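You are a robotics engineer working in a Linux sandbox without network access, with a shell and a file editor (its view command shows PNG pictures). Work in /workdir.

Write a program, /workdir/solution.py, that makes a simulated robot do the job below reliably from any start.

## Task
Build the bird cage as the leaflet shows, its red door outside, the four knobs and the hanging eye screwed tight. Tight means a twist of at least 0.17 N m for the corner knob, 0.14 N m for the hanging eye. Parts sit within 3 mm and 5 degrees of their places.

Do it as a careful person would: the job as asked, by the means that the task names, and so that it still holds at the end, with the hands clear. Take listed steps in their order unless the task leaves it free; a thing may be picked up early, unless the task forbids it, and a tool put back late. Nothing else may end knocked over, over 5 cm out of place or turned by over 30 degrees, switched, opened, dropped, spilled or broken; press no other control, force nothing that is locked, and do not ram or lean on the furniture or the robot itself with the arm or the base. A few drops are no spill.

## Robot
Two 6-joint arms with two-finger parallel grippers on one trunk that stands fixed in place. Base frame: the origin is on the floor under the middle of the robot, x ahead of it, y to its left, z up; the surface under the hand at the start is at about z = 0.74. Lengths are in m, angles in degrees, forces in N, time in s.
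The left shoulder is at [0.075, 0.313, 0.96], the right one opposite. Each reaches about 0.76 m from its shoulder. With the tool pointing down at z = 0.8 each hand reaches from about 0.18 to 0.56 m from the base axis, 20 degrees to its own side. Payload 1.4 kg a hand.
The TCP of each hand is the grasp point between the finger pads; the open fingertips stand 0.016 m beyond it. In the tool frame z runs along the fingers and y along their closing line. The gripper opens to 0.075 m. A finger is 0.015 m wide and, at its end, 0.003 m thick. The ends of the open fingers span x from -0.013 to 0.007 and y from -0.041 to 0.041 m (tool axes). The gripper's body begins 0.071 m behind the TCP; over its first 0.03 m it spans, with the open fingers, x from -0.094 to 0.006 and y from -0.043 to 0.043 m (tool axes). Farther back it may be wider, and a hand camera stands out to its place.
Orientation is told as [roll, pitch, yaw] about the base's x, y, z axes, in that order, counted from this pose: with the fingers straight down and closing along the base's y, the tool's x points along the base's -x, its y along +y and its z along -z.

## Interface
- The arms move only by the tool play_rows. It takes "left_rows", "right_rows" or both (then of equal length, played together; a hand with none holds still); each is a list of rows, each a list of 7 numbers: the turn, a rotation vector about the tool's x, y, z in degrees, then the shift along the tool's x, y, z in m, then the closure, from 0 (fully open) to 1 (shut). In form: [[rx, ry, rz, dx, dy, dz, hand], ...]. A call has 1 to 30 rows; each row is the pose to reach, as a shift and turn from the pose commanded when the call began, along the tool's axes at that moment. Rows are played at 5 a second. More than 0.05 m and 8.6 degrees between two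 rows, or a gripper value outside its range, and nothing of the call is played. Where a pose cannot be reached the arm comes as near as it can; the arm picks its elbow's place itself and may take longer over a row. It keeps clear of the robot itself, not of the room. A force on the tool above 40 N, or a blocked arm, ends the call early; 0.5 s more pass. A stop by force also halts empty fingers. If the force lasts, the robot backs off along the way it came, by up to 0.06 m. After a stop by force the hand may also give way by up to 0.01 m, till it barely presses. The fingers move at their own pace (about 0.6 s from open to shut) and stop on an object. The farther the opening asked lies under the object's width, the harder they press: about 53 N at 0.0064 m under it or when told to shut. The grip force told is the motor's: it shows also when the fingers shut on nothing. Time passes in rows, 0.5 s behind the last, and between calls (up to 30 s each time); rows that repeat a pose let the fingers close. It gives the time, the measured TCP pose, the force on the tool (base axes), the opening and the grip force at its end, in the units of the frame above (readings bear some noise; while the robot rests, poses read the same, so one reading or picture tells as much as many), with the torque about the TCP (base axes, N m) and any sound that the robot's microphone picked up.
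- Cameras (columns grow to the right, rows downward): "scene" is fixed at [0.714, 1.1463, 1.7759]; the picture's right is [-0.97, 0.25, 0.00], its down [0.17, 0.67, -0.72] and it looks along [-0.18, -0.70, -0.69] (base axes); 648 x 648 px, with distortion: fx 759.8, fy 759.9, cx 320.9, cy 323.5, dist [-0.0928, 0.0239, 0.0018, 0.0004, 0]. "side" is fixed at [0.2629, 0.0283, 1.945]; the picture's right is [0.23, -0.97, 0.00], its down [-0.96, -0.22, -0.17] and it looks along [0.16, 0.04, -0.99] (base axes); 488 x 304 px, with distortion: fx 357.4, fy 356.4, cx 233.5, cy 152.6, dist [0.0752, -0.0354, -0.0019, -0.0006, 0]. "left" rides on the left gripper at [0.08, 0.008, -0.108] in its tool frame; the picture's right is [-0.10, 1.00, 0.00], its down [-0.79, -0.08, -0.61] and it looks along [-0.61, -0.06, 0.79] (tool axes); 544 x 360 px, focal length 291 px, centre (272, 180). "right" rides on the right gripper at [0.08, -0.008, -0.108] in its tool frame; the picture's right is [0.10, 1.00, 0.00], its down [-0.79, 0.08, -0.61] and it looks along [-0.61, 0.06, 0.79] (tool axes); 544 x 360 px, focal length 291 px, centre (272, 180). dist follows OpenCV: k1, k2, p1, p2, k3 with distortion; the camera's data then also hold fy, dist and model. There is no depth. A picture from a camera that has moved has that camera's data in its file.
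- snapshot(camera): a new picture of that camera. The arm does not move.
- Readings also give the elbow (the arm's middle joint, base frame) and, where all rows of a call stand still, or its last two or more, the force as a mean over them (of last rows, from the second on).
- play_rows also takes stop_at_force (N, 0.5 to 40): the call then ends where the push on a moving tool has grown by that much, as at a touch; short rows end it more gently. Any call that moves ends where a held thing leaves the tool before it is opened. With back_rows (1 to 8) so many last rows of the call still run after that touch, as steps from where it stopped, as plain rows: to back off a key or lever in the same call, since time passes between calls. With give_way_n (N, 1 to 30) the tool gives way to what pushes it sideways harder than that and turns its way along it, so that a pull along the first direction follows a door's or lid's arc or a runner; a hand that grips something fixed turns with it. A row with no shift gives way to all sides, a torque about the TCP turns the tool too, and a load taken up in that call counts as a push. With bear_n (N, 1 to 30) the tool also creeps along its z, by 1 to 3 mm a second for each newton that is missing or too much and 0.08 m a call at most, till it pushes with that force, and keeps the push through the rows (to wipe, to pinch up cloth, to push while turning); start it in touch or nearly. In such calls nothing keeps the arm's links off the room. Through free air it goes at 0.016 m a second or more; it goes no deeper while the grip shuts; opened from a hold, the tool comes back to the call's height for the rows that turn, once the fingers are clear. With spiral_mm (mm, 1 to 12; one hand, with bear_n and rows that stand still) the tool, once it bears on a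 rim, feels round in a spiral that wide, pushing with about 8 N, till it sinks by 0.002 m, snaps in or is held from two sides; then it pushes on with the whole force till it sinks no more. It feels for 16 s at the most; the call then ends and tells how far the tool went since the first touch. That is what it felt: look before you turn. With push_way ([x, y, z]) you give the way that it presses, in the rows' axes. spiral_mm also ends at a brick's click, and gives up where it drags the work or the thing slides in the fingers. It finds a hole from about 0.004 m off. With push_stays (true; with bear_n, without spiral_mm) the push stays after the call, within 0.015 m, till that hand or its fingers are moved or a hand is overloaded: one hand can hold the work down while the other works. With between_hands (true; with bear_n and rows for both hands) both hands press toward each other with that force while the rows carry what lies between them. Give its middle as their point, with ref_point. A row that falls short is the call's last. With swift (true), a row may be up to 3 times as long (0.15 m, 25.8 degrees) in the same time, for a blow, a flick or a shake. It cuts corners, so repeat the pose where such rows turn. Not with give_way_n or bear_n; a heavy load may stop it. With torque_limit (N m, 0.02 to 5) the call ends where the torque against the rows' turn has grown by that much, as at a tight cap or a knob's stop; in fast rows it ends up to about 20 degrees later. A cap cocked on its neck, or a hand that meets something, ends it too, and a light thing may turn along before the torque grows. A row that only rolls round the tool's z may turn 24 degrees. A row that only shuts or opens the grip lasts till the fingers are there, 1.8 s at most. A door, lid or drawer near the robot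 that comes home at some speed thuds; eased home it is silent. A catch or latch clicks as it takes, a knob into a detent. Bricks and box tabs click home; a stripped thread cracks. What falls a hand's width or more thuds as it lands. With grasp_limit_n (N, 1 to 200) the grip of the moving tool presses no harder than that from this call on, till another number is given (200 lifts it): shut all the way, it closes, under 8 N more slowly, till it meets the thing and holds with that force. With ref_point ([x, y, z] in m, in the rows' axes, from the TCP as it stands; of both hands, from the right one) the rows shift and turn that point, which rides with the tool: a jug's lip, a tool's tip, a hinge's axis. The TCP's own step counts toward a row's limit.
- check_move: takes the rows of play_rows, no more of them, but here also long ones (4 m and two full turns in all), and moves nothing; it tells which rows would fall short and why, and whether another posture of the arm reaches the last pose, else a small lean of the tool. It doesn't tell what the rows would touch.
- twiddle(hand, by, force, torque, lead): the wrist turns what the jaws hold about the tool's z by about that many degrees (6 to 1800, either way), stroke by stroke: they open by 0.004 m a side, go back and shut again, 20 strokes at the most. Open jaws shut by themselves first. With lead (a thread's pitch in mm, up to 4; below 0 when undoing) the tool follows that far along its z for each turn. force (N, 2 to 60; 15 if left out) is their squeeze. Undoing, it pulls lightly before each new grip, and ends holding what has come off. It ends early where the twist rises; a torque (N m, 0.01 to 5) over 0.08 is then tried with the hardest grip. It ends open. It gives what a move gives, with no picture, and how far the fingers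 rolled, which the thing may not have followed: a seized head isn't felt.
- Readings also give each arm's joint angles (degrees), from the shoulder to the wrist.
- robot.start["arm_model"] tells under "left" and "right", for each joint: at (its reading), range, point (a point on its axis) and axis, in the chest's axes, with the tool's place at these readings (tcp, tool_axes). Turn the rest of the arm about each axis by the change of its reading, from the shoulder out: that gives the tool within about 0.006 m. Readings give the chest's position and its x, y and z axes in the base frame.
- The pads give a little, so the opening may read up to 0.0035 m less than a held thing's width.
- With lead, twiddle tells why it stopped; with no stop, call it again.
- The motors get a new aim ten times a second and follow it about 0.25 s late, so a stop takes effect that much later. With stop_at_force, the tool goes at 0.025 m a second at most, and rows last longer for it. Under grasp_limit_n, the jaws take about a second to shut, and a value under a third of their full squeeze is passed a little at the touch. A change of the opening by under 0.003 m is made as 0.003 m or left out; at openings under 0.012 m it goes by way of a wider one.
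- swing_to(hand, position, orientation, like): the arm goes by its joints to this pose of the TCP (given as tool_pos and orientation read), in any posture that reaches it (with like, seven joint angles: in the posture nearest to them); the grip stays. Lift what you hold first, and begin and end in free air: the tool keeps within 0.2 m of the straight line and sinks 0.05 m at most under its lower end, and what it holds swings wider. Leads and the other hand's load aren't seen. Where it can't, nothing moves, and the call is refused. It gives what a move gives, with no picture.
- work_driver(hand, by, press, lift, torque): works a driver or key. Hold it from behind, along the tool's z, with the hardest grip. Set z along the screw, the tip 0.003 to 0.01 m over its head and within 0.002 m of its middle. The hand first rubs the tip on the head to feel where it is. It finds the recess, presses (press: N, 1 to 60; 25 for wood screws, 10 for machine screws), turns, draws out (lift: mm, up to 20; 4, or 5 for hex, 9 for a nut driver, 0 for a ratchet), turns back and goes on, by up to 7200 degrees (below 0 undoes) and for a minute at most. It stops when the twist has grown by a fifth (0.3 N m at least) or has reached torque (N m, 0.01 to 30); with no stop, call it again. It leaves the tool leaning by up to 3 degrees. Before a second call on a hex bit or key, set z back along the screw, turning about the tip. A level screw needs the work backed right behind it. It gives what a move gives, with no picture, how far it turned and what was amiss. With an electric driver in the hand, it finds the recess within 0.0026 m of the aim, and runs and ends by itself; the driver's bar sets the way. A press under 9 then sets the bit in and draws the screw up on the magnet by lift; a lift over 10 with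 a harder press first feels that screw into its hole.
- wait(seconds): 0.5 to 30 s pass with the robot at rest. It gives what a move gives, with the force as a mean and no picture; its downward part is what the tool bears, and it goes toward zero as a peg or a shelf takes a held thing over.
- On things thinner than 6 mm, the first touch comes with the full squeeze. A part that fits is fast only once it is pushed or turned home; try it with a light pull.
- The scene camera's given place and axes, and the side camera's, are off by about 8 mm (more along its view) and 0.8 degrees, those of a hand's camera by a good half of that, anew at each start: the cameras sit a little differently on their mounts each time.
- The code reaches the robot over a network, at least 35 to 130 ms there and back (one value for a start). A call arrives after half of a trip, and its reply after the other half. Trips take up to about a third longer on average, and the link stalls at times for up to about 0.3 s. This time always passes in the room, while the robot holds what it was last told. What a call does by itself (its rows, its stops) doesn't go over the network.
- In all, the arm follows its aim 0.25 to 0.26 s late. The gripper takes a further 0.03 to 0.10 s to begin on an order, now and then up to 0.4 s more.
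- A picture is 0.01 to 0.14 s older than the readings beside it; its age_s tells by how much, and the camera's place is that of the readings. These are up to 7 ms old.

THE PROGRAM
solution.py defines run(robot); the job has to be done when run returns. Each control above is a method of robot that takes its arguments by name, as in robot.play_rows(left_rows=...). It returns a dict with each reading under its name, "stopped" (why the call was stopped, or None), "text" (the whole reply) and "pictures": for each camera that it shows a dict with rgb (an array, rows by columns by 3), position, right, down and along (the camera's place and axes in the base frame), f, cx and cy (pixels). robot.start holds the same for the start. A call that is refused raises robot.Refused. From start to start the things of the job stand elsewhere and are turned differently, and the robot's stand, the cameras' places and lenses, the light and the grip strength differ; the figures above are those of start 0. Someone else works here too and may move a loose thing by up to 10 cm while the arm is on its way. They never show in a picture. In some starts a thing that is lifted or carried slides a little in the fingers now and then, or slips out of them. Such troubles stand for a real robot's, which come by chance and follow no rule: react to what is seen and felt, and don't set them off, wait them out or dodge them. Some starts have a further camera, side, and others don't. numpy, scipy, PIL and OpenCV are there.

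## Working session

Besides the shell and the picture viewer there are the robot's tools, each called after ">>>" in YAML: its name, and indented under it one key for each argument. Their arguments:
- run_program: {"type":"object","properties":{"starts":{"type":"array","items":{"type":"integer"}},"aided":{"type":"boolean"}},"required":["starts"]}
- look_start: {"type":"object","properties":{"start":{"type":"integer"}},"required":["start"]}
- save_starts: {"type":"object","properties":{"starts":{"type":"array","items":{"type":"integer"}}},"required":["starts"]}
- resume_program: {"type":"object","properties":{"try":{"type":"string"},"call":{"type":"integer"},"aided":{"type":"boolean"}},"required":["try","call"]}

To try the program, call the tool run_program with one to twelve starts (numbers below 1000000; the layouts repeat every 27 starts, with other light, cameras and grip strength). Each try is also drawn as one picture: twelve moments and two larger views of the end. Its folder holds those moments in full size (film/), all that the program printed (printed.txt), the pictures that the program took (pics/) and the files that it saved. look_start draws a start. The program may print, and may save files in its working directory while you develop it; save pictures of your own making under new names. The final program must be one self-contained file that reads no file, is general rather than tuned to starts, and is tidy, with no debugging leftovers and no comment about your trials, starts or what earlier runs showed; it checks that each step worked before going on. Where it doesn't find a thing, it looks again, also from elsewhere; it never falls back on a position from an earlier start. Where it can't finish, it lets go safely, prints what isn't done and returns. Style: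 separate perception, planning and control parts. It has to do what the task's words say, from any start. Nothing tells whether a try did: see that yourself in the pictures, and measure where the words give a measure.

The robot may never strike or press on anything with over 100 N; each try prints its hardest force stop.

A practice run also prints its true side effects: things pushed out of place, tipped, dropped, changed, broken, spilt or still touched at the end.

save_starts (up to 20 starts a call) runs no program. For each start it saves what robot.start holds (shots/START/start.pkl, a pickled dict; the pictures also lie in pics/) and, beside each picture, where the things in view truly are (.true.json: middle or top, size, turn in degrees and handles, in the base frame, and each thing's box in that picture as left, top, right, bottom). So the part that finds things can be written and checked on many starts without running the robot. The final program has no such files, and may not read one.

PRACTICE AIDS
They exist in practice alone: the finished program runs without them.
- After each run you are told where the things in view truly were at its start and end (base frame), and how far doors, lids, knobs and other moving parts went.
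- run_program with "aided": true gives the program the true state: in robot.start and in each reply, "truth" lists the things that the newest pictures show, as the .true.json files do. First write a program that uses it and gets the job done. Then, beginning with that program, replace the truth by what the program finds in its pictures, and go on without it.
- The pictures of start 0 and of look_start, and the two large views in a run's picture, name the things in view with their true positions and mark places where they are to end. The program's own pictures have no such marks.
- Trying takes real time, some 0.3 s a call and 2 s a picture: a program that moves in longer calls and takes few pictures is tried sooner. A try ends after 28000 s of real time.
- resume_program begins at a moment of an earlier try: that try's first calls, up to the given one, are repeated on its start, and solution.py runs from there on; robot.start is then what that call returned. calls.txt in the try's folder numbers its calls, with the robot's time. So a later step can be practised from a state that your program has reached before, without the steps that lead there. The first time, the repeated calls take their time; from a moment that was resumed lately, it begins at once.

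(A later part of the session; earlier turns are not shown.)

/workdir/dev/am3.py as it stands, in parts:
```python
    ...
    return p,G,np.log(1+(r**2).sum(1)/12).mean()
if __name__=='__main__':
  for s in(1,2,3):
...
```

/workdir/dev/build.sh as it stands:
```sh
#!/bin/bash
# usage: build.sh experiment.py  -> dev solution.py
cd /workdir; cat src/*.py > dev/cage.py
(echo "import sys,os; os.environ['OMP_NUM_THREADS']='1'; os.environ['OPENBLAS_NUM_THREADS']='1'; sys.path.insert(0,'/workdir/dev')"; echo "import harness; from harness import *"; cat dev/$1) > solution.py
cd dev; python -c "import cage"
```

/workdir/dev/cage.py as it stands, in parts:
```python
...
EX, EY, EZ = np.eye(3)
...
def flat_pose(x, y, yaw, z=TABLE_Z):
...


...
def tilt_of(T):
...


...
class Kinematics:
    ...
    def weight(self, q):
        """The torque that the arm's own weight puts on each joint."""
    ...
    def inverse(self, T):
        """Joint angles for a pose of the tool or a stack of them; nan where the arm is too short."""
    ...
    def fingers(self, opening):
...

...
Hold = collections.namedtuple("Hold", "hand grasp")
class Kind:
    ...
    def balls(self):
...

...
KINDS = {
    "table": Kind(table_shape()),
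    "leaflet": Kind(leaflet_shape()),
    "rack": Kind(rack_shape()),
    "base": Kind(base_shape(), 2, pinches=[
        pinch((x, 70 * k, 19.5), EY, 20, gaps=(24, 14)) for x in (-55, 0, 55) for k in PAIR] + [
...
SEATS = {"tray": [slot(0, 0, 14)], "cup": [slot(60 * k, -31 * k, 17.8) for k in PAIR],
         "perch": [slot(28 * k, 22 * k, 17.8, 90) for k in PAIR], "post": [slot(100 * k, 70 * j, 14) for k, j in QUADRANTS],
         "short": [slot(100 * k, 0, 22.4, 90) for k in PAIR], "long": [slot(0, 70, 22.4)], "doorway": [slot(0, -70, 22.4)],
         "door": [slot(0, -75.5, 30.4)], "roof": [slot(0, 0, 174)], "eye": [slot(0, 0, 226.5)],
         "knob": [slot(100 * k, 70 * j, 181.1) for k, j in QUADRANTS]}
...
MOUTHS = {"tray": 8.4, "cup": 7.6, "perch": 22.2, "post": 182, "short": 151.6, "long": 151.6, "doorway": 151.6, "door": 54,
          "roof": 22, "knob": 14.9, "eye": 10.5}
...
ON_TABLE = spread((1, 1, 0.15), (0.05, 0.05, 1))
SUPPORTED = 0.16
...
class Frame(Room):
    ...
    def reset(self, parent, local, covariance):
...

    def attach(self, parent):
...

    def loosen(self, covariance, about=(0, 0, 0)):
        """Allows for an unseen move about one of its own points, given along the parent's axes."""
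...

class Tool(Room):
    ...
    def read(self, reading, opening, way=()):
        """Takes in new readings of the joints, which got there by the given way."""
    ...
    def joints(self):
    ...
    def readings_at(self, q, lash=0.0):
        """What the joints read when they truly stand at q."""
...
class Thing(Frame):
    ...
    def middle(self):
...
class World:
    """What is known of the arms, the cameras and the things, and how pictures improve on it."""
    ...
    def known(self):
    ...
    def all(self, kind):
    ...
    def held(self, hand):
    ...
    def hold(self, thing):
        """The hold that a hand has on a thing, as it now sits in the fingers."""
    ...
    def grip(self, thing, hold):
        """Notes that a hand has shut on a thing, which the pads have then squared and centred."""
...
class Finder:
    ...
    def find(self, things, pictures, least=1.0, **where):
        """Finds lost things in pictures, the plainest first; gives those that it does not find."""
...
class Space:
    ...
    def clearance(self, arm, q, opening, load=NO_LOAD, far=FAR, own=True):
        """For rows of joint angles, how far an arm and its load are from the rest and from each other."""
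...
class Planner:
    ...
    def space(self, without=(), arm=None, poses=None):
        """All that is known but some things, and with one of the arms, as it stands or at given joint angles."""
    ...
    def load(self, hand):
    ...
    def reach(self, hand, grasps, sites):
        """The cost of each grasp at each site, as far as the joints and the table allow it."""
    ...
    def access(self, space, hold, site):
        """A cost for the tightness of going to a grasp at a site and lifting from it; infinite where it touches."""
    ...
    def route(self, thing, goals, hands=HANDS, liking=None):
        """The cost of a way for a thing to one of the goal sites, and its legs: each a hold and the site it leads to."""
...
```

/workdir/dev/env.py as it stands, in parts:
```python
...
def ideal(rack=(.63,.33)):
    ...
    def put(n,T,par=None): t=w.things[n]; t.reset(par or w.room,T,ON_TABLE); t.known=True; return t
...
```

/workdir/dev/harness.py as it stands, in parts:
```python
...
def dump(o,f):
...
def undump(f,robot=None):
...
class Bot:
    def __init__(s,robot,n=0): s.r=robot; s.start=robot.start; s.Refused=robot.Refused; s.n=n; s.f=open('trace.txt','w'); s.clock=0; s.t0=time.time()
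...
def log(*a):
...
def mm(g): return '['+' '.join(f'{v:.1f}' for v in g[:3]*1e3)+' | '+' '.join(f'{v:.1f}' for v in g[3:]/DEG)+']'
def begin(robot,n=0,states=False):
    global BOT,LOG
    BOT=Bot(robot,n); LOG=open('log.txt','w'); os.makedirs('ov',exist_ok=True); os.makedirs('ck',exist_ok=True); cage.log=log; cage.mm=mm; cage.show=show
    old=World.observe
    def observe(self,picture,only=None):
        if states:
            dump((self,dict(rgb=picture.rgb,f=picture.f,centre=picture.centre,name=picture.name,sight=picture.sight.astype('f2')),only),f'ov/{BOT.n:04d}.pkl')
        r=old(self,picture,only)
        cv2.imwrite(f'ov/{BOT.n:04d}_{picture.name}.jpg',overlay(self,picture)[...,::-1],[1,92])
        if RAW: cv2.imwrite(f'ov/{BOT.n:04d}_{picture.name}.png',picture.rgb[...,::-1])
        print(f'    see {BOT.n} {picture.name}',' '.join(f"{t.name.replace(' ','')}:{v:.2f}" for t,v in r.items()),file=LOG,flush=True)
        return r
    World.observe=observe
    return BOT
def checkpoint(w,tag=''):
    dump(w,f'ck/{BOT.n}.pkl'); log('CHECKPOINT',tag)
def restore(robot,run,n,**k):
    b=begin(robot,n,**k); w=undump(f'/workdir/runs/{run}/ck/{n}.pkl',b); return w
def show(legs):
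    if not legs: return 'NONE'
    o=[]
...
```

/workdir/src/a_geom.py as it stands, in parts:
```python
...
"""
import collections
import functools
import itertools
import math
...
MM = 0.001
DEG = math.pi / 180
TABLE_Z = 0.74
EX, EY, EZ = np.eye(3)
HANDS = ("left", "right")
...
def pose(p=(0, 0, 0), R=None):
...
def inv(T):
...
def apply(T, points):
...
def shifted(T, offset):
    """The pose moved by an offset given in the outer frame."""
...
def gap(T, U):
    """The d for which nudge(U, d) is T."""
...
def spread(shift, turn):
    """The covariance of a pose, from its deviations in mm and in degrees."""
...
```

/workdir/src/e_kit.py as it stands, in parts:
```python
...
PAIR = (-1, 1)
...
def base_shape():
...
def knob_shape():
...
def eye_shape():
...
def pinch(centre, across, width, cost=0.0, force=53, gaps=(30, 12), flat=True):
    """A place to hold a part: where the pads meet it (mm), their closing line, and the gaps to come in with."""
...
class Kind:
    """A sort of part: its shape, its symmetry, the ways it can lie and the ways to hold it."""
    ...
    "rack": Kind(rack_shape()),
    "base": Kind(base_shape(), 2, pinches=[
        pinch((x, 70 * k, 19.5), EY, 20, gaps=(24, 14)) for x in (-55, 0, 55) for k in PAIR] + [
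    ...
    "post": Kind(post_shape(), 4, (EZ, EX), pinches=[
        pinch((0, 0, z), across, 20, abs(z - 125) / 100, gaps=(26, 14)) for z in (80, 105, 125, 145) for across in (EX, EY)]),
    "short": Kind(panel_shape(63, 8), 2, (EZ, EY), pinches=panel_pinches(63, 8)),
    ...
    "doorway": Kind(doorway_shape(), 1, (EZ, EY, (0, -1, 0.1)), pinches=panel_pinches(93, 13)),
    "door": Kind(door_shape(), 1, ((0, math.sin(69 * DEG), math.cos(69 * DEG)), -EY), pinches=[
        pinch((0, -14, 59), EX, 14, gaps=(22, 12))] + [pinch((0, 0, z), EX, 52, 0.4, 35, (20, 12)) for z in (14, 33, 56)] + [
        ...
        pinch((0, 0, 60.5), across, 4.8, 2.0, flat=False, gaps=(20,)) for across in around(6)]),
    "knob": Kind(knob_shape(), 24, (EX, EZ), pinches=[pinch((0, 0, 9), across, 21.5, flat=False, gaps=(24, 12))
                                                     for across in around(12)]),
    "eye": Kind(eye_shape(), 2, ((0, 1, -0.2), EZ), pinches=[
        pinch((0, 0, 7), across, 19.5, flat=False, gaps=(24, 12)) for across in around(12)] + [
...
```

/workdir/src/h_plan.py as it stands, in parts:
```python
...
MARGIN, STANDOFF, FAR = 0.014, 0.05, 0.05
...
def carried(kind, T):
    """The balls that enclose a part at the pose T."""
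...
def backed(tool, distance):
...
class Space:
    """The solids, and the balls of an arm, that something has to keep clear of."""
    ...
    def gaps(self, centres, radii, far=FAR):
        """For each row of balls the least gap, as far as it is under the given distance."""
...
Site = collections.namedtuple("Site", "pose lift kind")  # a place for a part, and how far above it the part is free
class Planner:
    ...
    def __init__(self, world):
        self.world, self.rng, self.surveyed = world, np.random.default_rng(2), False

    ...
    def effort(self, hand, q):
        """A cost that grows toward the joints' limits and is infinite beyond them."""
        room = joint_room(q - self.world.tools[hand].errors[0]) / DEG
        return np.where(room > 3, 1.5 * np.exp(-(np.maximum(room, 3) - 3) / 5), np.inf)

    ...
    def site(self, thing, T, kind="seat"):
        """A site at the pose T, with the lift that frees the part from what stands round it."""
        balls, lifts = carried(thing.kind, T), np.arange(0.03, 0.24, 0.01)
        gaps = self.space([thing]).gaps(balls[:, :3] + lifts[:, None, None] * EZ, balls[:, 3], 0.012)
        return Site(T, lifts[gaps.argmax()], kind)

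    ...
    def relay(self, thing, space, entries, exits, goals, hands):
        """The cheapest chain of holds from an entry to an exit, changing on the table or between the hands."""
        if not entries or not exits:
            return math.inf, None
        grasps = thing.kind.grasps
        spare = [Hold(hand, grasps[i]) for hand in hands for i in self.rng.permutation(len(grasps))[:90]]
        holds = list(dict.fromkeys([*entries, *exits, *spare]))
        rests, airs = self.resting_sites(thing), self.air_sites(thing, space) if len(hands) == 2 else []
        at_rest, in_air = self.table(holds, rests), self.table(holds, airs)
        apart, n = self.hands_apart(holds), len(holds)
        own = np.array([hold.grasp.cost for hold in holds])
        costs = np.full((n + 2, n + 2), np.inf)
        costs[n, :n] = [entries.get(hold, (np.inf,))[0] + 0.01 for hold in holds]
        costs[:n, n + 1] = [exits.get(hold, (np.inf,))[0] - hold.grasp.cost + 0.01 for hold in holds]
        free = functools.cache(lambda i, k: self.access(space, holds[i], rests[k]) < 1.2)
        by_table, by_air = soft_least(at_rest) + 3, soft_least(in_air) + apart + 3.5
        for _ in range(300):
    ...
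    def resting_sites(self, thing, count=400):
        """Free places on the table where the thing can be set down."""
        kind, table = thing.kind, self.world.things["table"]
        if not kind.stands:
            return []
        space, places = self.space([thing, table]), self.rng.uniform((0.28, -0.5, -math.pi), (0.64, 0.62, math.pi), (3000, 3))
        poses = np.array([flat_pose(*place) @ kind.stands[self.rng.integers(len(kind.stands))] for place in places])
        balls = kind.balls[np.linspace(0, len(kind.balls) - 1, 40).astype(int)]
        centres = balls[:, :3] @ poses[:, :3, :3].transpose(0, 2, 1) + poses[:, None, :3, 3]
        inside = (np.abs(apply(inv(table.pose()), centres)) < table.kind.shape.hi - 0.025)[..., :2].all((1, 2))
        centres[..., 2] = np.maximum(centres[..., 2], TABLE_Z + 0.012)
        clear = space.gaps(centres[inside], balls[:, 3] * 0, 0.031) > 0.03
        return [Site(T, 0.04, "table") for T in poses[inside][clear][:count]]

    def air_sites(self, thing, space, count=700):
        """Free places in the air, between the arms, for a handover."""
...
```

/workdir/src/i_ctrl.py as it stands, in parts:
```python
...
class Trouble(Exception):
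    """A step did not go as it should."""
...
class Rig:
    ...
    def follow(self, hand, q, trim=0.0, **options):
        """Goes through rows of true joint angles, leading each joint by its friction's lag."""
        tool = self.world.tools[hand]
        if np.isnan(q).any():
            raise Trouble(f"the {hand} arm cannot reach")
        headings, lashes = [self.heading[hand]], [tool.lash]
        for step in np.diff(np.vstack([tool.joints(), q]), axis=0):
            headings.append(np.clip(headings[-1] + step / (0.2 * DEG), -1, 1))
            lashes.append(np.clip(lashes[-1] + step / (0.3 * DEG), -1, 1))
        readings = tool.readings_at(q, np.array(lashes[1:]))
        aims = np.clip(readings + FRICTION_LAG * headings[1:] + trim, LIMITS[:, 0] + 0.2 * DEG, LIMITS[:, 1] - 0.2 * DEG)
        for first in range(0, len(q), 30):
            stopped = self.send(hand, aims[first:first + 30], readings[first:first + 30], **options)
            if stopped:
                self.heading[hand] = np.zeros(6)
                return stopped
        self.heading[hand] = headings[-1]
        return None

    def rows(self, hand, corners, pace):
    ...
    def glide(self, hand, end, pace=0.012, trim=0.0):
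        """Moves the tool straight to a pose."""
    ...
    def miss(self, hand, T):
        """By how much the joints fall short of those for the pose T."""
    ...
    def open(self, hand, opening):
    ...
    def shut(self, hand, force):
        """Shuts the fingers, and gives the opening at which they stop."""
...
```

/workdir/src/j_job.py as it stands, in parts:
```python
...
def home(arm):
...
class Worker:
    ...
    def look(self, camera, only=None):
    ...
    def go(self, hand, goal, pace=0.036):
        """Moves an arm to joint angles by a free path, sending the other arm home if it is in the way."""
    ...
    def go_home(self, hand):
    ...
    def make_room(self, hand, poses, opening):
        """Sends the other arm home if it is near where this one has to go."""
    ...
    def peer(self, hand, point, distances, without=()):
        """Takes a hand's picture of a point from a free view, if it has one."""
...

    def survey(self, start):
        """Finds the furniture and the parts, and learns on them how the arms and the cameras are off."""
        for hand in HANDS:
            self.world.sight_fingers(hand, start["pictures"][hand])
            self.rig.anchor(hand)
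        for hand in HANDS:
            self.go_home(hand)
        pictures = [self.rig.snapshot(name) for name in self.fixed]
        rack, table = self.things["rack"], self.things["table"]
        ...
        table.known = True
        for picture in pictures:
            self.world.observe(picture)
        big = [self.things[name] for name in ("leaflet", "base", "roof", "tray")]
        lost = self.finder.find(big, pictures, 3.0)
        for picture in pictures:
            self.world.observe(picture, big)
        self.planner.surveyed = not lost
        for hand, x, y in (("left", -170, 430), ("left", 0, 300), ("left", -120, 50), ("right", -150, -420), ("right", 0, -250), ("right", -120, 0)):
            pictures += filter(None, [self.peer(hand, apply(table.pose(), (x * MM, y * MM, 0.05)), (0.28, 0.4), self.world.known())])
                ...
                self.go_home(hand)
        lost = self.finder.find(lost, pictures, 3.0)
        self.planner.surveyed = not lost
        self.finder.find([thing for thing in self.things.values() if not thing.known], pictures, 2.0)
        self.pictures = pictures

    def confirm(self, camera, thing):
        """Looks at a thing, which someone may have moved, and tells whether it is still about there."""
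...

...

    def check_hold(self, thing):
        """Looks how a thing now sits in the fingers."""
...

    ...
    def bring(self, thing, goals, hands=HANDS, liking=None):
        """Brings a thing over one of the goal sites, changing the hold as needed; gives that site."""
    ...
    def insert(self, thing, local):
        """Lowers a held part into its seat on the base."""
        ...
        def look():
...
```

```bash
cd /workdir; python - <<'E'
p='src/h_plan.py'; s=open(p).read()
s=s.replace("""        return np.where(room > 3, 1.5 * np.exp(-(np.maximum(room, 3) - 3) / 5), np.inf)""",
"""        stretch = np.maximum(q[..., 1] - 25 * DEG, 0) / (50 * DEG)
        return np.where(room > 3, 1.5 * np.exp(-(np.maximum(room, 3) - 3) / 5) + stretch, np.inf)""")
open(p,'w').write(s)

p='src/i_ctrl.py'; s=open(p).read()
s=s.replace("""        self.heading[hand] = headings[-1]
""","""        self.heading[hand] = headings[-1]
        lag(hand, aims, tool.reading, headings, tool, self.world.held(hand))
""")
open(p,'w').write(s)

p='dev/harness.py'; s=open(p).read()
s=s.replace("cage.mm=mm;","cage.mm=mm; cage.lag=lag;")+'''
def lag(hand,aims,reading,headings,tool,held):
    with open('lag.pkl','ab') as f: pickle.dump(dict(n=BOT.n,hand=hand,aims=aims,reading=reading,heading=headings[-1],weight=tool.arm.weight(tool.joints()),held=held and held.name),f)
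'''
open(p,'w').write(s)

p='src/j_job.py'; s=open(p).read()
a=s.index("    def confirm("); b=s.index("    def check_hold(")
s=s[:a]+'''    def confirm(self, hand, thing):
        """Looks at a thing, which someone may have moved, and gives it up as lost if it is not about there."""
        if thing.parent is self.world.room:
            thing.loosen(spread((2.5, 2.5, 0), (0, 0, 1.5)), thing.kind.middle)
        if self.look(hand).supports.get(thing, 1) < SUPPORTED and thing.parent is self.world.room:
            self.lose(thing)
            raise Trouble(f"the {thing.name} is not where it was")

    def lose(self, thing):
        thing.attach(self.world.room)
        thing.known = False

    def seek(self, thing):
        """Searches for a thing that has been moved or has fallen, round its last place and then all over the table."""
        near, pictures = thing.middle() * (1, 1, 0) + TABLE_Z * EZ, []
        hands = HANDS if near[1] > 0 else HANDS[::-1]
        for hand, within in zip(hands, (0.15, 0.3)):
            pictures += filter(None, [self.peer(hand, near, (0.28, 0.4), self.world.known())])
            pictures += [self.look(name) for name in self.fixed]
            if not self.finder.find([thing], pictures, 2.0, near=near, within=within):
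                break
            self.go_home(hand)
        else:
            if self.finder.find([thing], self.tour() + [self.look(name) for name in self.fixed], 1.5):
                raise Trouble(f"the {thing.name} is not to be seen")
        log("found", thing.name, thing.middle() * 1000, near * 1000)

    def withdraw(self, hand):
        """Takes a hand out of a tight place: up with what it holds, else back along its fingers."""
        tool, thing = self.tools[hand], self.world.held(hand)
        if thing and tool.opening < thing.grasp.width - 0.0045:
            self.lose(thing)
        elif thing:
            self.rig.glide(hand, shifted(tool.pose(), self.planner.site(thing, thing.pose()).lift * EZ))
        if not self.world.held(hand) and tool.pose()[2, 3] < 1.0:
            self.rig.open(hand, max(tool.opening, 0.02))
            self.rig.glide(hand, backed(tool.pose(), 0.04))

    def persist(self, step, thing, *args):
        """Carries out a step with a thing, starting it afresh after each trouble."""
        for tries_left in reversed(range(6)):
            try:
                for lost in (self.things["base"], thing):
                    if not lost.known:
                        self.seek(lost)
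                return step(thing, *args)
            except Trouble as trouble:
                log("TROUBLE", trouble)
                if not tries_left:
                    raise
                for hand in HANDS:
                    with contextlib.suppress(Trouble):
                        self.withdraw(hand)

    def pick(self, thing, hold):
        """Goes to a thing by sight and shuts a hand on it."""
        hand, grasp = hold
        tool, trim = self.tools[hand], np.zeros(6)

        def goal(back):
            return backed(thing.pose() @ grasp.tool, back)

        if not isinstance(thing.parent, Tool):
            self.make_room(hand, [goal(STANDOFF), goal(0), shifted(goal(0), 0.1 * EZ)], grasp.opening)
        self.rig.open(hand, grasp.opening)
        self.go(hand, tool.arm.inverse(goal(STANDOFF)))
        for back in (0.024, 0):
            self.confirm(hand, thing)
            log("pick", thing.name, mm(gap(inv(thing.pose()) @ tool.pose(), backed(grasp.tool, STANDOFF if back else 0.024))))
            self.rig.glide(hand, goal(back), trim=trim)
            trim += 0.7 * self.rig.miss(hand, goal(back))
        log("at", mm(gap(inv(thing.pose()) @ tool.pose(), grasp.tool)))
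        opening = self.rig.shut(hand, grasp.force)
        log("opening", opening, grasp.width)
        if not -0.0045 < opening - grasp.width < 0.003:
            self.rig.open(hand, grasp.opening)
            raise Trouble(f"the {hand} hand missed the {thing.name}")
        self.world.grip(thing, hold)

'''+s[b:]
a=s.index("        for hand, x, y in ((\"left\""); b=s.index("        lost = self.finder.find(lost, pictures, 3.0)")
s=s[:a]+"        pictures += self.tour()\n"+s[b:]
s=s.replace("        self.pictures = pictures\n","")
s=s.replace('''    def survey(self''','''    def tour(self):
        """Has the hands take pictures of the whole table."""
        pictures, table = [], self.things["table"].pose()
        for hand, spots in (("left", ((-170, 430), (0, 300), (-120, 50))), ("right", ((-150, -420), (0, -250), (-120, 0)))):
            for x, y in spots:
                pictures.append(self.peer(hand, apply(table, (x * MM, y * MM, 0.05)), (0.28, 0.4), self.world.known()))
            self.go_home(hand)
        return list(filter(None, pictures))

    def survey(self''')
open(p,'w').write(s)
p='src/a_geom.py'; s=open(p).read(); s=s.replace("import collections\n","import collections\nimport contextlib\n"); open(p,'w').write(s)
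E
cat > dev/x2.py <<'E'
def place(t,w):
    base=w.things['base']; kind=t.name.split()[0]
    taken=[o.local for o in w.world.all(kind) if o.fitted]
    locs=[s@tw for s in SEATS[kind] if all(np.linalg.norm(s[:3,3]-u[:3,3])>.02 for u in taken) for tw in t.kind.twins[::max(1,len(t.kind.twins)//4)]]
    goals=[w.planner.site(t,base.pose()@l) for l in locs]
    site=w.bring(t,goals)
    w.insert(t,locs[[g is site for g in goals].index(True)])
    checkpoint(w,t.name)
def run(robot):
    w=restore(robot,'013_start12',23)
    try:
        for n in ('tray','cup 1','perch 1','post 1'): w.persist(place,w.things[n],w)
    except Exception: log(traceback.format_exc())
E
cd dev; ./build.sh x2.py; sed -n 20,26p ../runs/013_start12/calls.txt | cut -c1-100
```

```text
20 45.9 s play_rows
21 46.0 s snapshot
22 52.7 s play_rows
23 53.8 s play_rows
24 66.4 s play_rows
25 73.0 s play_rows
26 77.7 s play_rows
```

>>> resume_program:
  try: "013_start12"
  call: 23

```text
start 12: the program ran to its end; ended at 138 s after 21 calls; force stops 0; side effects: cg pan is still touched; picture: runs/014_start12/film.png
truly, at the start (base frame, m): cage base middle [0.512, 0.052, 0.838], turned 167.0 degrees; cage floor insert middle [0.317, -0.303, 0.753], turned -80.0 degrees; short cage panel middle [0.4, 0.33, 0.823], turned -90.0 degrees; short cage panel middle [0.46, 0.33, 0.823], turned -90.0 degrees; doorway cage panel middle [0.515, 0.33, 0.823], turned -90.0 degrees; long cage panel middle [0.58, 0.33, 0.823], turned -90.0 degrees; cage door middle [0.378, 0.211, 0.75], turned 161.0 degrees; corner post middle [0.33, 0.415, 0.828], turned -90.0 degrees; corner post middle [0.33, 0.358, 0.828], turned -90.0 degrees; corner post middle [0.33, 0.301, 0.828], turned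 -90.0 degrees; corner post middle [0.33, 0.244, 0.828], turned -90.0 degrees; perch middle [0.38, 0.478, 0.787], turned -90.0 degrees; seed cup middle [0.497, -0.413, 0.755], turned 175.0 degrees; perch middle [0.46, 0.478, 0.787], turned -90.0 degrees; seed cup middle [0.443, -0.418, 0.755], turned -24.0 degrees; cage roof middle [0.542, -0.224, 0.771], turned -76.0 degrees
truly, at the end (base frame, m): cage base middle [0.512, 0.052, 0.838], turned 167.0 degrees; cage floor insert middle [0.348, -0.29, 0.882], turned -80.0 degrees; short cage panel middle [0.4, 0.33, 0.823], turned -90.0 degrees; short cage panel middle [0.46, 0.33, 0.823], turned -90.0 degrees; doorway cage panel middle [0.515, 0.33, 0.823], turned -90.0 degrees; long cage panel middle [0.58, 0.33, 0.823], turned -90.0 degrees; cage door middle [0.378, 0.211, 0.75], turned 161.0 degrees; corner post middle [0.33, 0.415, 0.828], turned -90.0 degrees; corner post middle [0.33, 0.358, 0.828], turned -90.0 degrees; corner post middle [0.33, 0.301, 0.828], turned -90.0 degrees; corner post middle [0.33, 0.244, 0.828], turned -90.0 degrees; perch middle [0.38, 0.478, 0.787], turned -90.0 degrees; seed cup middle [0.497, -0.413, 0.755], turned 175.0 degrees; perch middle [0.46, 0.478, 0.787], turned -90.0 degrees; seed cup middle [0.443, -0.418, 0.755], turned -24.0 degrees; cage roof middle [0.542, -0.224, 0.771], turned -76.0 degrees
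```

```bash
cd /workdir; cat $(ls -d runs/* | tail -1)/log.txt | grep -v '^    see' | cut -c1-200
```

```text
[23 0s 1r] route tray 1.3 r[28,22,19]p45>seat
[26 61s 3r] TROUBLE the tray is not where it was
[32 72s 8r] found tray [ 371.43 -287.21  753.  ] [ 311.01 -300.82  740.  ]
[32 72s 8r] route tray 1.1 r[28,22,19]p30>seat
[34 79s 11r] pick tray [1.4 2.0 -0.8 | -0.1 0.3 0.4]
[36 81s 12r] pick tray [0.1 2.1 -1.3 | 0.3 -0.2 -0.1]
[37 83s 12r] at [-0.6 -0.3 -0.2 | -0.0 0.0 -0.0]
[38 84s 13r] opening 0.0172 0.0185
[40 86s 15r] hold tray 0.42106740479318416 [0.1 -0.4 -0.5 | 0.2 0.1 0.0] [0.2 -0.4 -0.8 | 0.2 0.1 0.0]
[40 86s 25r] TROUBLE the right arm finds no free path
[41 99s 30r] route tray 0.7 r[28,22,19]p30>seat
[41 99s 40r] TROUBLE the right arm finds no free path
[42 111s 45r] route tray 0.7 r[28,22,19]p30>seat
[42 111s 56r] TROUBLE the right arm finds no free path
[43 124s 61r] route tray 0.7 r[28,22,19]p30>seat
[43 124s 73r] TROUBLE the right arm finds no free path
[44 138s 79r] route tray 0.7 r[28,22,19]p30>seat
[44 138s 91r] TROUBLE the right arm finds no free path
[44 138s 91r] Traceback (most recent call last):
  File "solution.py", line 14, in run
    for n in ('tray','cup 1','perch 1','post 1'): w.persist(place,w.things[n],w)
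                                                  ~~~~~~~~~^^^^^^^^^^^^^^^^^^^^^
  File "/workdir/dev/cage.py", line 2091, in persist
    return step(thing, *args)
  File "solution.py", line 8, in place
    site=w.bring(t,goals)
  File "/workdir/dev/cage.py", line 2172, in bring
    self.carry(thing, shifted(site.pose, site.lift * EZ))
    ~~~~~~~~~~^^^^^^^^^^^^^^^^^^^^^^^^^^^^^^^^^^^^^^^^^^^
  File "/workdir/dev/cage.py", line 2143, in carry
    self.go(tool.hand, tool.arm.inverse(T @ inv(thing.local)))
    ~~~~~~~^^^^^^^^^^^^^^^^^^^^^^^^^^^^^^^^^^^^^^^^^^^^^^^^^^^
  File "/workdir/dev/cage.py", line 1984, in go
    raise Trouble(f"the {hand} arm finds no free path")
cage.Trouble: the right arm finds no free path
```

```bash
cd /workdir/dev; python - <<'E'
p='harness.py'; s=open(p).read()
s=s.replace("    World.observe=observe\n","""    World.observe=observe
    def init(self,*a):
        Exception.__init__(self,*a); import inspect
        w=next((f.frame.f_locals['self'] for f in inspect.stack(0) if isinstance(f.frame.f_locals.get('self'),Worker)),None)
        if w: dump(w,f'ck/T{BOT.n}.pkl')
    Trouble.__init__=init
""")
open(p,'w').write(s)
E
cat > t.py <<'E'
from env import *
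w=undump('../runs/013_start12/ck/23.pkl'); P=w.planner; t=w.things['tray']; base=w.things['base']
goals=[P.site(t,base.pose()@SEATS['tray'][0]@tw) for tw in t.kind.twins]; print([g.lift for g in goals])
c,legs=P.route(t,goals,('right',)); print(show(legs)); hold,site=legs[-1]; tool=w.tools['right']
q=tool.arm.inverse(shifted(t.pose(),.1*EZ)@hold.grasp.tool); tool.read(tool.readings_at(q),.018); t.reset(tool,inv(hold.grasp.tool),ON_TABLE); t.grasp=hold.grasp
sp=P.space(arm='left')
for l in np.arange(.03,.25,.02):
    g=tool.arm.inverse(shifted(site.pose,l*EZ)@hold.grasp.tool); print(round(l,2),g/DEG,sp.clearance(tool.arm,g,.018,P.load('right'))*1e3,sp.clearance(tool.arm,g,.018)*1e3)
print(t.kind.balls.shape,t.kind.balls[0])
E
python t.py
```

```text
[np.float64(0.03), np.float64(0.03)]
r[28,22,19]p45>seat
0.03 [ 43.96  58.45  64.9   20.9  118.15  33.02] [12.93] [27.03]
0.05 [ 43.95  56.77  63.38  24.11 118.14  33.01] [12.92] [27.04]
0.07 [ 43.93  55.36  61.35  27.53 118.14  32.99] [12.92] [27.04]
0.09 [ 43.92  54.27  58.77  31.2  118.13  32.98] [12.91] [27.04]
0.11 [ 43.91  53.53  55.55  35.15 118.12  32.97] [12.91] [27.05]
0.13 [ 43.9   53.23  51.56  39.44 118.11  32.96] [12.9] [27.05]
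0.15 [ 43.88  53.48  46.55  44.19 118.11  32.95] [12.9] [29.52]
0.17 [ 43.87  54.57  39.96  49.69 118.1   32.93] [12.9] [39.02]
0.19 [ 43.86  57.34  30.06  56.81 118.09  32.92] [16.94] [50.]
0.21 [ 43.85    nan    nan    nan 118.08  32.91] [nan] [nan]
0.23 [ 43.83    nan    nan    nan 118.08  32.9 ] [nan] [nan]
(158, 4) [-0.08 -0.05  0.01  0.01]
```

```bash
cd /workdir; python - <<'E'
p='src/h_plan.py'; s=open(p).read()
s=s.replace("EZ, balls[:, 3], 0.012)","EZ, balls[:, 3], 0.018)")
open(p,'w').write(s)
E
cd dev; cat > routes.py <<'E'
from env import *
def trial(rack,bx,by,yaw,verbose=False):
    w,P=ideal(rack); base=w.put('base',flat_pose(bx,by,yaw*DEG)); out=[]; tot=0
    for h,t in w.tools.items(): t.read(home(t.arm),.075)
    def go(name,start=None):
        nonlocal tot
        t=w.things[name]; kind=name.split()[0]
        if start is not None: w.put(name,start)
        taken=[o.local for o in w.all(kind) if o.fitted]
        locs=[s@tw for s in SEATS[kind] if all(np.linalg.norm(s[:3,3]-u[:3,3])>.02 for u in taken) for tw in t.kind.twins[::max(1,len(t.kind.twins)//4)]]
        goals=[Site(base.pose()@l,MOUTHS[kind]*MM+.025,'seat') if MOUTHS[kind]>20 and kind!='perch' else P.site(t,base.pose()@l) for l in locs]
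        c,legs=P.route(t,goals)
        l=locs[[g is legs[-1][1] for g in goals].index(True)] if legs else locs[0]
        w.put(name,l,base).fitted=True; tot+=min(c,20); out.append(f"{name.replace(' ','')}:{c:.1f}"+('*'*(len(legs)-1) if legs else ''))
        if verbose: print(name,round(c,1),show(legs),flush=True)
    go('tray',flat_pose(.42,-.3,1.5))
    for k in (0,1): w.put(f'cup {k+1}',SEATS['cup'][k],base).fitted=True
    for n in ('post 1','post 2','post 3','post 4'): w.things[n].known=True
    for n in ('perch 1','perch 2','post 1','post 2','post 3','post 4','short 1','short 2'): go(n)
    w.things['doorway'].known=False; go('long'); w.things['doorway'].known=True; go('doorway')
    go('door',flat_pose(.42,-.3,1.)@KINDS['door'].rests[0]); go('roof',flat_pose(.55,-.28,1.5))
    print(rack,bx,by,yaw,f'{tot:.0f}',' '.join(out),flush=True)
if __name__=='__main__':
    if len(sys.argv)>2: a=[float(v) for v in sys.argv[1:]]; trial(a[:2],*a[2:],verbose=True)
    else:
      for rack in ((.68,.33),(.58,.28)) if sys.argv[1]=='a' else ((.63,.43),(.68,.23)):
        for yaw in (-90,-45,0,45,180,-135):
            ex=abs(math.cos(yaw*DEG))*.115+abs(math.sin(yaw*DEG))*.085; ey=abs(math.sin(yaw*DEG))*.115+abs(math.cos(yaw*DEG))*.085
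            trial(rack,round(max(.4,rack[0]-.345+ex),3),round(min(.05,rack[1]-.14-ey),3),yaw)
E
(timeout 560 python routes.py a > ../tmp/ra.txt 2>&1 &) ; sleep 2; timeout 560 python routes.py b > ../tmp/rb.txt 2>&1; cat ../tmp/ra.txt ../tmp/rb.txt
```

```text
(0.68, 0.33) 0.42 0.05 -90 75 tray:0.8 perch1:0.8 perch2:1.2 post1:0.6 post2:0.8 post3:6.8* post4:inf short1:2.5 short2:9.4* long:2.8 doorway:8.0* door:inf roof:1.4
(0.68, 0.33) 0.476 0.049 -45 77 tray:0.9 perch1:1.1 perch2:1.0 post1:0.6 post2:0.6 post3:6.2* post4:inf short1:2.4 short2:10.0* long:12.2** doorway:12.4** door:7.3* roof:2.5
(0.68, 0.33) 0.45 0.05 0 59 tray:0.9 perch1:1.0 perch2:0.9 post1:0.6 post2:0.7 post3:2.0 post4:7.6* short1:2.7 short2:13.2** long:3.5 doorway:13.0** door:11.5** roof:1.5
(0.68, 0.33) 0.476 0.049 45 84 tray:1.1 perch1:1.1 perch2:3.5 post1:0.6 post2:0.6 post3:5.9* post4:inf short1:3.4 short2:13.4** long:2.8 doorway:10.5* door:inf roof:1.3
(0.68, 0.33) 0.45 0.05 180 40 tray:0.9 perch1:1.0 perch2:0.9 post1:0.6 post2:0.7 post3:2.0 post4:7.7* short1:2.7 short2:9.2* long:3.2 doorway:3.3 door:6.7* roof:1.5
(0.68, 0.33) 0.476 0.049 -135 63 tray:1.1 perch1:1.1 perch2:3.5 post1:0.6 post2:0.6 post3:6.1* post4:inf short1:3.4 short2:13.4** long:2.9 doorway:2.5 door:6.1* roof:1.3
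(0.58, 0.28) 0.4 0.025 -90 62 tray:0.7 perch1:0.4 perch2:0.7 post1:0.7 post2:0.8 post3:7.0* post4:inf short1:0.6 short2:7.1* long:2.5 doorway:7.7* door:12.9** roof:1.2
(0.58, 0.28) 0.4 -0.001 -45 59 tray:0.6 perch1:0.5 perch2:0.6 post1:0.6 post2:0.6 post3:1.5 post4:inf short1:2.4 short2:2.1 long:11.9** doorway:9.0* door:7.0* roof:2.5
(0.58, 0.28) 0.4 0.05 0 47 tray:0.7 perch1:0.4 perch2:0.5 post1:0.7 post2:0.8 post3:1.3 post4:7.2* short1:0.8 short2:8.8* long:3.0 doorway:10.0* door:11.0** roof:1.3
(0.58, 0.28) 0.4 -0.001 45 53 tray:0.7 perch1:0.5 perch2:1.5 post1:0.6 post2:0.7 post3:1.3 post4:inf short1:1.0 short2:1.6 long:2.5 doorway:9.1* door:12.9** roof:1.1
(0.58, 0.28) 0.4 0.05 180 35 tray:0.7 perch1:0.4 perch2:0.5 post1:0.7 post2:0.8 post3:1.3 post4:7.3* short1:0.8 short2:8.8* long:2.7 doorway:2.9 door:6.3* roof:1.3
(0.58, 0.28) 0.4 -0.001 -135 41 tray:0.7 perch1:0.5 perch2:1.5 post1:0.6 post2:0.7 post3:1.3 post4:inf short1:1.0 short2:1.6 long:2.4 doorway:2.4 door:6.7* roof:1.1
(0.63, 0.43) 0.4 0.05 -90 41 tray:0.8 perch1:0.7 perch2:1.0 post1:0.6 post2:0.7 post3:1.9 post4:7.1* short1:0.4 short2:1.5 long:2.7 doorway:8.2* door:12.6** roof:2.5
(0.63, 0.43) 0.426 0.05 -45 65 tray:0.7 perch1:0.9 perch2:0.9 post1:0.6 post2:0.6 post3:2.4 post4:inf short1:2.6 short2:2.6 long:12.8** doorway:12.1** door:6.5* roof:2.5
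(0.63, 0.43) 0.4 0.05 0 47 tray:0.7 perch1:0.9 perch2:0.8 post1:0.7 post2:0.7 post3:1.3 post4:7.4* short1:0.4 short2:3.6 long:3.2 doorway:13.1** door:11.3** roof:2.6
(0.63, 0.43) 0.426 0.05 45 77 tray:1.1 perch1:0.9 perch2:3.0 post1:0.6 post2:0.6 post3:6.4* post4:inf short1:0.4 short2:0.8 long:2.7 doorway:18.0*** door:inf roof:2.9
(0.63, 0.43) 0.4 0.05 180 31 tray:0.7 perch1:0.9 perch2:0.8 post1:0.7 post2:0.7 post3:1.3 post4:7.2* short1:0.4 short2:3.6 long:2.9 doorway:3.0 door:6.3* roof:2.6
(0.63, 0.43) 0.426 0.05 -135 48 tray:1.1 perch1:0.9 perch2:3.0 post1:0.6 post2:0.6 post3:6.4* post4:inf short1:0.4 short2:0.8 long:2.6 doorway:2.5 door:6.0* roof:2.9
(0.68, 0.23) 0.42 -0.025 -90 73 tray:0.6 perch1:0.9 perch2:1.3 post1:0.7 post2:1.7 post3:3.0 post4:inf short1:1.5 short2:10.7* long:3.0 doorway:8.2* door:inf roof:1.3
(0.68, 0.23) 0.476 -0.051 -45 79 tray:0.7 perch1:2.0 perch2:1.1 post1:0.6 post2:0.6 post3:6.3* post4:inf short1:2.3 short2:5.3 long:13.4** doorway:13.0** door:11.5** roof:2.5
(0.68, 0.23) 0.45 0.005 0 82 tray:0.8 perch1:1.1 perch2:0.9 post1:0.7 post2:1.3 post3:7.1* post4:inf short1:1.5 short2:inf long:3.4 doorway:12.7** door:11.5** roof:1.2
(0.68, 0.23) 0.476 -0.051 45 99 tray:0.9 perch1:2.1 perch2:12.0** post1:0.6 post2:0.6 post3:1.4 post4:inf short1:2.6 short2:13.7** long:2.7 doorway:19.7*** door:inf roof:2.6
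(0.68, 0.23) 0.45 0.005 180 67 tray:0.8 perch1:1.1 perch2:0.9 post1:0.7 post2:1.3 post3:7.1* post4:inf short1:1.5 short2:inf long:3.2 doorway:3.2 door:6.4* roof:1.2
(0.68, 0.23) 0.476 -0.051 -135 68 tray:0.9 perch1:2.1 perch2:11.9** post1:0.6 post2:0.6 post3:1.4 post4:inf short1:2.6 short2:13.7** long:3.1 doorway:2.6 door:6.4* roof:2.6
```

```bash
cd /workdir/dev; python - <<'E'
s=open('routes.py').read()
s=s.replace("""        goals=[Site""","""        if kind in('post','short'):
            far=max(locs,key=lambda l:np.linalg.norm((base.pose()@l)[:2,3]-(.06,.3)))
            locs=[l for l in locs if np.linalg.norm(l[:3,3]-far[:3,3])<.01]
        goals=[Site""")
s=s[:s.index("      for rack in")]+"""      for rack in ((.68,.33),(.58,.28),(.68,.43)) if sys.argv[1]=='a' else ((.63,.43),(.68,.23),(.63,.28)):
        for by,yaw in ((0,180),(.05,180),(.1,180),(0,-165),(.05,-165)):
            if by<rack[1]-.21: trial(rack,round(max(.39,rack[0]-.245+(.015 if yaw!=180 else 0)),3),by,yaw)
"""
s=s.replace("""    go('tray',flat_pose(.42,-.3,1.5))""","""    w.put('tray',SEATS['tray'][0],base).fitted=True""").replace("; go('roof',flat_pose(.55,-.28,1.5))","")
open('routes.py','w').write(s)
E
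(timeout 560 python routes.py a > ../tmp/ra.txt 2>&1 &) ; sleep 2; timeout 560 python routes.py b > ../tmp/rb.txt 2>&1; sleep 15; cat ../tmp/ra.txt ../tmp/rb.txt | sed 's/perch/pe/g;s/post/p/g;s/short/s/g'
```

```text
(0.68, 0.33) 0.435 0 180 51 pe1:1.1 pe2:0.9 p1:7.0* p2:11.3** p3:1.4 p4:0.5 s1:2.8 s2:13.7** long:3.1 doorway:3.1 door:6.4*
(0.68, 0.33) 0.435 0.05 180 37 pe1:1.0 pe2:0.8 p1:7.9* p2:1.2 p3:0.7 p4:0.5 s1:2.6 s2:9.4* long:3.1 doorway:3.2 door:6.4*
(0.68, 0.33) 0.435 0.1 180 43 pe1:0.8 pe2:0.8 p1:5.2 p2:0.8 p3:0.7 p4:0.5 s1:2.5 s2:10.0* long:3.2 doorway:12.7** door:6.3*
(0.68, 0.33) 0.45 0 -165 74 pe1:1.3 pe2:1.1 p1:inf p2:inf p3:2.8 p4:0.5 s1:2.9 s2:12.9** long:3.0 doorway:2.8 door:6.3*
(0.68, 0.33) 0.45 0.05 -165 53 pe1:1.1 pe2:0.9 p1:inf p2:1.4 p3:1.4 p4:0.5 s1:2.8 s2:12.7** long:3.0 doorway:2.9 door:6.2*
(0.58, 0.28) 0.39 0 180 22 pe1:0.5 pe2:0.6 p1:1.3 p2:0.9 p3:1.6 p4:0.8 s1:2.7 s2:1.3 long:2.6 doorway:2.9 door:6.4*
(0.58, 0.28) 0.39 0.05 180 23 pe1:0.4 pe2:0.5 p1:2.9 p2:0.7 p3:1.3 p4:0.7 s1:3.2 s2:1.4 long:2.7 doorway:2.9 door:6.2*
(0.58, 0.28) 0.39 0 -165 22 pe1:0.6 pe2:1.4 p1:1.5 p2:1.8 p3:0.9 p4:0.6 s1:2.7 s2:1.1 long:2.5 doorway:2.5 door:6.6*
(0.58, 0.28) 0.39 0.05 -165 39 pe1:0.4 pe2:0.5 p1:inf p2:0.7 p3:1.8 p4:0.6 s1:1.9 s2:1.1 long:2.5 doorway:2.7 door:6.6*
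(0.68, 0.43) 0.435 0 180 33 pe1:1.6 pe2:1.2 p1:6.9* p2:2.6 p3:1.4 p4:0.5 s1:2.8 s2:3.1 long:3.2 doorway:3.2 door:6.5*
(0.68, 0.43) 0.435 0.05 180 32 pe1:1.4 pe2:1.0 p1:8.2* p2:1.2 p3:0.7 p4:0.5 s1:2.6 s2:3.2 long:3.2 doorway:3.3 door:6.5*
(0.68, 0.43) 0.435 0.1 180 41 pe1:1.3 pe2:1.0 p1:8.0* p2:0.8 p3:0.7 p4:0.5 s1:2.5 s2:3.4 long:3.3 doorway:13.2** door:6.1*
(0.68, 0.43) 0.45 0 -165 45 pe1:1.7 pe2:1.3 p1:inf p2:1.0 p3:2.6 p4:0.5 s1:2.5 s2:3.0 long:3.1 doorway:2.8 door:6.5*
(0.68, 0.43) 0.45 0.05 -165 43 pe1:1.5 pe2:1.1 p1:inf p2:1.2 p3:1.3 p4:0.5 s1:2.4 s2:3.0 long:3.0 doorway:3.0 door:6.1*
(0.63, 0.43) 0.39 0 180 27 pe1:1.0 pe2:0.9 p1:7.0* p2:0.9 p3:1.5 p4:0.6 s1:2.4 s2:0.9 long:2.8 doorway:3.0 door:6.5*
(0.63, 0.43) 0.39 0.05 180 27 pe1:0.8 pe2:0.8 p1:7.1* p2:0.7 p3:1.3 p4:0.7 s1:2.2 s2:0.9 long:2.9 doorway:3.0 door:6.4*
(0.63, 0.43) 0.39 0.1 180 22 pe1:0.7 pe2:0.8 p1:2.5 p2:0.7 p3:0.9 p4:0.7 s1:2.4 s2:0.9 long:3.0 doorway:3.3 door:6.3*
(0.63, 0.43) 0.4 0 -165 37 pe1:1.0 pe2:2.7 p1:11.7** p2:6.0* p3:0.9 p4:0.5 s1:1.6 s2:0.8 long:2.7 doorway:2.7 door:6.1*
(0.63, 0.43) 0.4 0.05 -165 39 pe1:0.9 pe2:0.9 p1:inf p2:0.7 p3:2.2 p4:0.5 s1:1.4 s2:0.8 long:2.7 doorway:2.8 door:6.5*
(0.68, 0.23) 0.435 0 180 55 pe1:1.0 pe2:0.8 p1:7.0* p2:inf p3:1.4 p4:0.5 s1:2.8 s2:9.2* long:3.2 doorway:3.1 door:6.5*
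(0.68, 0.23) 0.45 0 -165 73 pe1:1.2 pe2:1.0 p1:inf p2:inf p3:2.0 p4:0.5 s1:2.9 s2:13.8** long:3.0 doorway:2.8 door:6.1*
(0.63, 0.28) 0.39 0 180 29 pe1:0.7 pe2:0.6 p1:1.6 p2:0.9 p3:1.6 p4:0.5 s1:2.8 s2:8.0* long:2.8 doorway:2.9 door:6.4*
(0.63, 0.28) 0.39 0.05 180 29 pe1:0.5 pe2:0.6 p1:2.0 p2:0.7 p3:1.3 p4:0.7 s1:2.6 s2:8.3* long:2.8 doorway:3.0 door:6.1*
(0.63, 0.28) 0.4 0 -165 31 pe1:0.7 pe2:1.5 p1:2.3 p2:2.2 p3:1.0 p4:0.5 s1:2.9 s2:8.4* long:2.7 doorway:2.6 door:6.1*
(0.63, 0.28) 0.4 0.05 -165 48 pe1:0.6 pe2:0.6 p1:inf p2:0.7 p3:2.6 p4:0.5 s1:2.8 s2:8.3* long:2.7 doorway:2.8 door:6.4*
```

```bash
cd /workdir/dev; cat > t.py <<'E'
from env import *
w,P=ideal((.68,.23)); base=w.put('base',flat_pose(.435,0,math.pi)); t=w.things['post 2']
w.put('tray',SEATS['tray'][0],base)
for k in (0,1): w.put(f'perch {k+1}',SEATS['perch'][k],base)
sp=P.space([t])
def desc(site,hand):
    G=[g for g in t.kind.grasps if abs(g.cost-g.hold[3]-.06)<.01]
    o={}
    for tw in t.kind.twins:
      s=Site(site.pose@tw,site.lift,''); c=P.reach(hand,G,[s])[:,0]
      for g,ci in zip(G,c):
        if np.isfinite(ci):
            T=s.pose@g.tool; key=(round(math.degrees(math.atan2(T[1,2],T[0,2]))/90)*90 if T[2,2]>-.99 else 0,round(math.degrees(math.acos(-T[2,2]))),int(T[2,0]>0.01))
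            a=P.access(sp,Hold(hand,g),s); o.setdefault(key,{})[int(g.centre[2]*1e3)]='x' if a==math.inf else f'{ci+a:.1f}'
    print(hand,site.pose[:2,3],' | '.join(f"h{k[0]}p{k[1]}{'U' if k[2] else ''} "+','.join(f'{z}:{v}' for z,v in sorted(d.items())) for k,d in sorted(o.items())))
desc(P.site(t,t.pose()),'left')
for s in SEATS['post'][1::2]:
  for h in HANDS: desc(Site(base.pose()@s,.2,''),h)
E
python t.py
```

```text
left [0.43 0.2 ] h-90p15 105:0.1,125:0.1,145:0.2 | h-90p15U 80:x,105:x,125:0.7,145:0.1 | h-90p30 105:x,125:0.2,145:0.1 | h-90p30U 80:x,105:x,125:x,145:1.1 | h-90p45 80:x,105:x,125:0.7,145:0.4 | h-90p45U 80:x,105:x,125:x,145:x | h-90p60 80:x,105:x,125:x,145:1.9 | h-90p60U 80:x,105:x,125:x,145:x | h0p0 105:0.8,125:0.3,145:0.5 | h0p15 105:x,125:0.3,145:0.1 | h0p30 105:1.1,125:0.3,145:0.1 | h0p45 80:x,105:0.6,125:0.2,145:0.1 | h0p60 80:0.6,105:0.4,125:0.2,145:0.1 | h0p75 105:1.2,125:1.0,145:0.7 | h90p15 105:0.5,125:0.4,145:0.9 | h90p15U 80:x,105:x,125:1.3,145:1.5 | h90p30U 80:x,105:x
left [ 0.54 -0.07] h-90p75 80:x,105:x,125:x | h0p60 80:x,105:x | h0p75 80:x,105:x,125:x,145:x | h0p90 105:x,125:x,145:x
right [ 0.54 -0.07] h0p45 80:x,105:x,125:x | h0p60 80:x,105:x,125:x,145:x | h0p75 80:x,105:x,125:x,145:x | h0p90 145:x | h90p45U 80:2.2 | h90p60U 80:1.6,105:1.6,125:1.5
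left [ 0.33 -0.07] h-90p30 105:x | h-90p45 80:x,105:x,125:x,145:x | h-90p60 80:x,105:x,125:x,145:x | h-90p75 80:x,105:x,125:x,145:x | h0p45 80:x,105:x,125:0.9 | h0p60 80:x,105:x,125:x,145:x
right [ 0.33 -0.07] h0p30 105:1.4,125:0.6,145:1.2 | h0p45 80:x,105:x,125:0.4,145:0.4 | h0p60 80:x,105:x,125:x,145:x | h0p75 80:x,105:x,125:x,145:x | h90p30 105:1.6,125:1.2 | h90p30U 80:1.6,105:1.6,125:1.6,145:1.6 | h90p45 80:x,105:0.4,125:0.4,145:0.5 | h90p45U 80:1.1,105:1.1,125:1.1,145:1.1 | h90p60 80:0.8,105:0.8,125:0.8,145:0.8 | h90p60U 80:1.6,105:1.5,125:1.4,145:1.4
```

```bash
cd /workdir; python - <<'E'
p='src/e_kit.py'; s=open(p).read()
s=s.replace("""for z in (80, 105, 125, 145) for across in (EX, EY)]),""","""for z in (80, 105, 125, 145) for across in (EX, EY)] + [
        pinch((0, 0, z), (1, k, 0), 28.3, 0.5 + abs(z - 125) / 100, flat=False, gaps=(22, 12)) for z in (80, 105, 125, 145) for k in PAIR]),""")
s=s.replace('Kind(base_shape(), 2, pinches=[','Kind(base_shape(), 2, stands=1, pinches=[')
s=s.replace('Kind(knob_shape(), 24, (EX, EZ), pinches=[','Kind(knob_shape(), 24, (EZ, EX), 2, [')
s=s.replace('Kind(eye_shape(), 2, ((0, 1, -0.2), EZ), pinches=[','Kind(eye_shape(), 2, (EZ, (0, 1, -0.2)), 2, [')
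s=s.replace('math.cos(69 * DEG)), -EY), pinches=[','math.cos(69 * DEG)), -EY), 1, [')
open(p,'w').write(s)

p='src/h_plan.py'; s=open(p).read()
s=s.replace("self.world, self.rng, self.surveyed = world, np.random.default_rng(2), False","self.world, self.rng, self.surveyed, self.reserved = world, np.random.default_rng(2), False, []")
s=s.replace("""        space, places = self.space([thing, table]), self.rng.uniform((0.28, -0.5, -math.pi), (0.64, 0.62, math.pi), (3000, 3))
""","""        space = Space(self.space([thing, table]).placed + (self.reserved if kind is not KINDS["base"] else []))
        places = self.rng.uniform((0.28, -0.5, -math.pi), (0.64, 0.62, math.pi), (3000, 3))
""")
s=s.replace("""        rests, airs = self.resting_sites(thing), self.air_sites(thing, space) if len(hands) == 2 else []
""","""        rests, airs = self.resting_sites(thing), self.air_sites(thing, space) if len(hands) == 2 and thing.kind.radius < 0.15 else []
""")
open(p,'w').write(s)

p='src/j_job.py'; s=open(p).read()
s=s.replace('''

def run(robot):''','''
    def put(self, thing, sites):
        """Sets a thing down at one of the given sites on the table."""
        self.bring(thing, sites)

    def put_aside(self, thing):
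        sites = self.planner.resting_sites(thing)
        sites.sort(key=lambda site: np.linalg.norm(site.pose[:2, 3] - thing.middle()[:2]) + 0.7 * site.pose[0, 3] + 0.1 * tilt_of(site.pose))
        self.put(thing, sites[:40])

    def in_the_way(self, spot):
        space = Space([(KINDS["base"].shape, spot)])
        loose = [thing for thing in self.world.known() if thing.parent is self.world.room and thing.kind.pinches and thing.name != "base"]
        return [thing for thing in loose if space.gaps(carried(thing.kind, thing.pose())[None, :, :3], thing.kind.balls[:, 3])[0] < 0.015]

    def place_base(self):
        """Clears a place that both arms reach, and stands the base there with its long sides to the left and right."""
        base, rack = self.things["base"], self.things["rack"].pose()
        x, most = max(0.39, self.things["table"].pose()[0, 3] - 0.25), min(rack[1, 3] - 0.225, 0.06)
        spot = min((flat_pose(x, y, math.pi) for y in np.linspace(min(most, 0), most, 7)),
                   key=lambda T: len(self.in_the_way(T)) + 20 * abs(T[1, 3] - 0.03))
        self.planner.reserved = [(base.kind.shape, spot)]
        for thing in self.in_the_way(spot):
            self.persist(self.put_aside, thing)
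            checkpoint(self, thing.name)
        self.persist(self.put, base, [Site(spot @ twin, 0.045, "table") for twin in base.kind.twins])


def run(robot):''')
open(p,'w').write(s)
p='dev/harness.py'; s=open(p).read()
s=s.replace("cage.mm=mm;","cage.mm=mm; cage.checkpoint=checkpoint;")
s=s.replace("w=undump(f'/workdir/runs/{run}/ck/{n}.pkl',b); return w","""w=undump(f'/workdir/runs/{run}/ck/{n}.pkl',b)
    if not hasattr(w.planner,'reserved'): w.planner.reserved=[]
    return w""")
open(p,'w').write(s)
E
cat > dev/x3.py <<'E'
def run(robot):
    w=restore(robot,'013_start12',23)
    try:
        w.place_base(); checkpoint(w,'base')
    except Exception: log(traceback.format_exc())
E
cd dev; ./build.sh x3.py; cat > L <<'E'
#!/bin/bash
# log of a run without the see lines
d=$(ls -d /workdir/runs/${1}* | tail -1); grep -v '^    see' $d/log.txt | cut -c1-${2:-200}
E
chmod +x L
```

```text
(no output)
```

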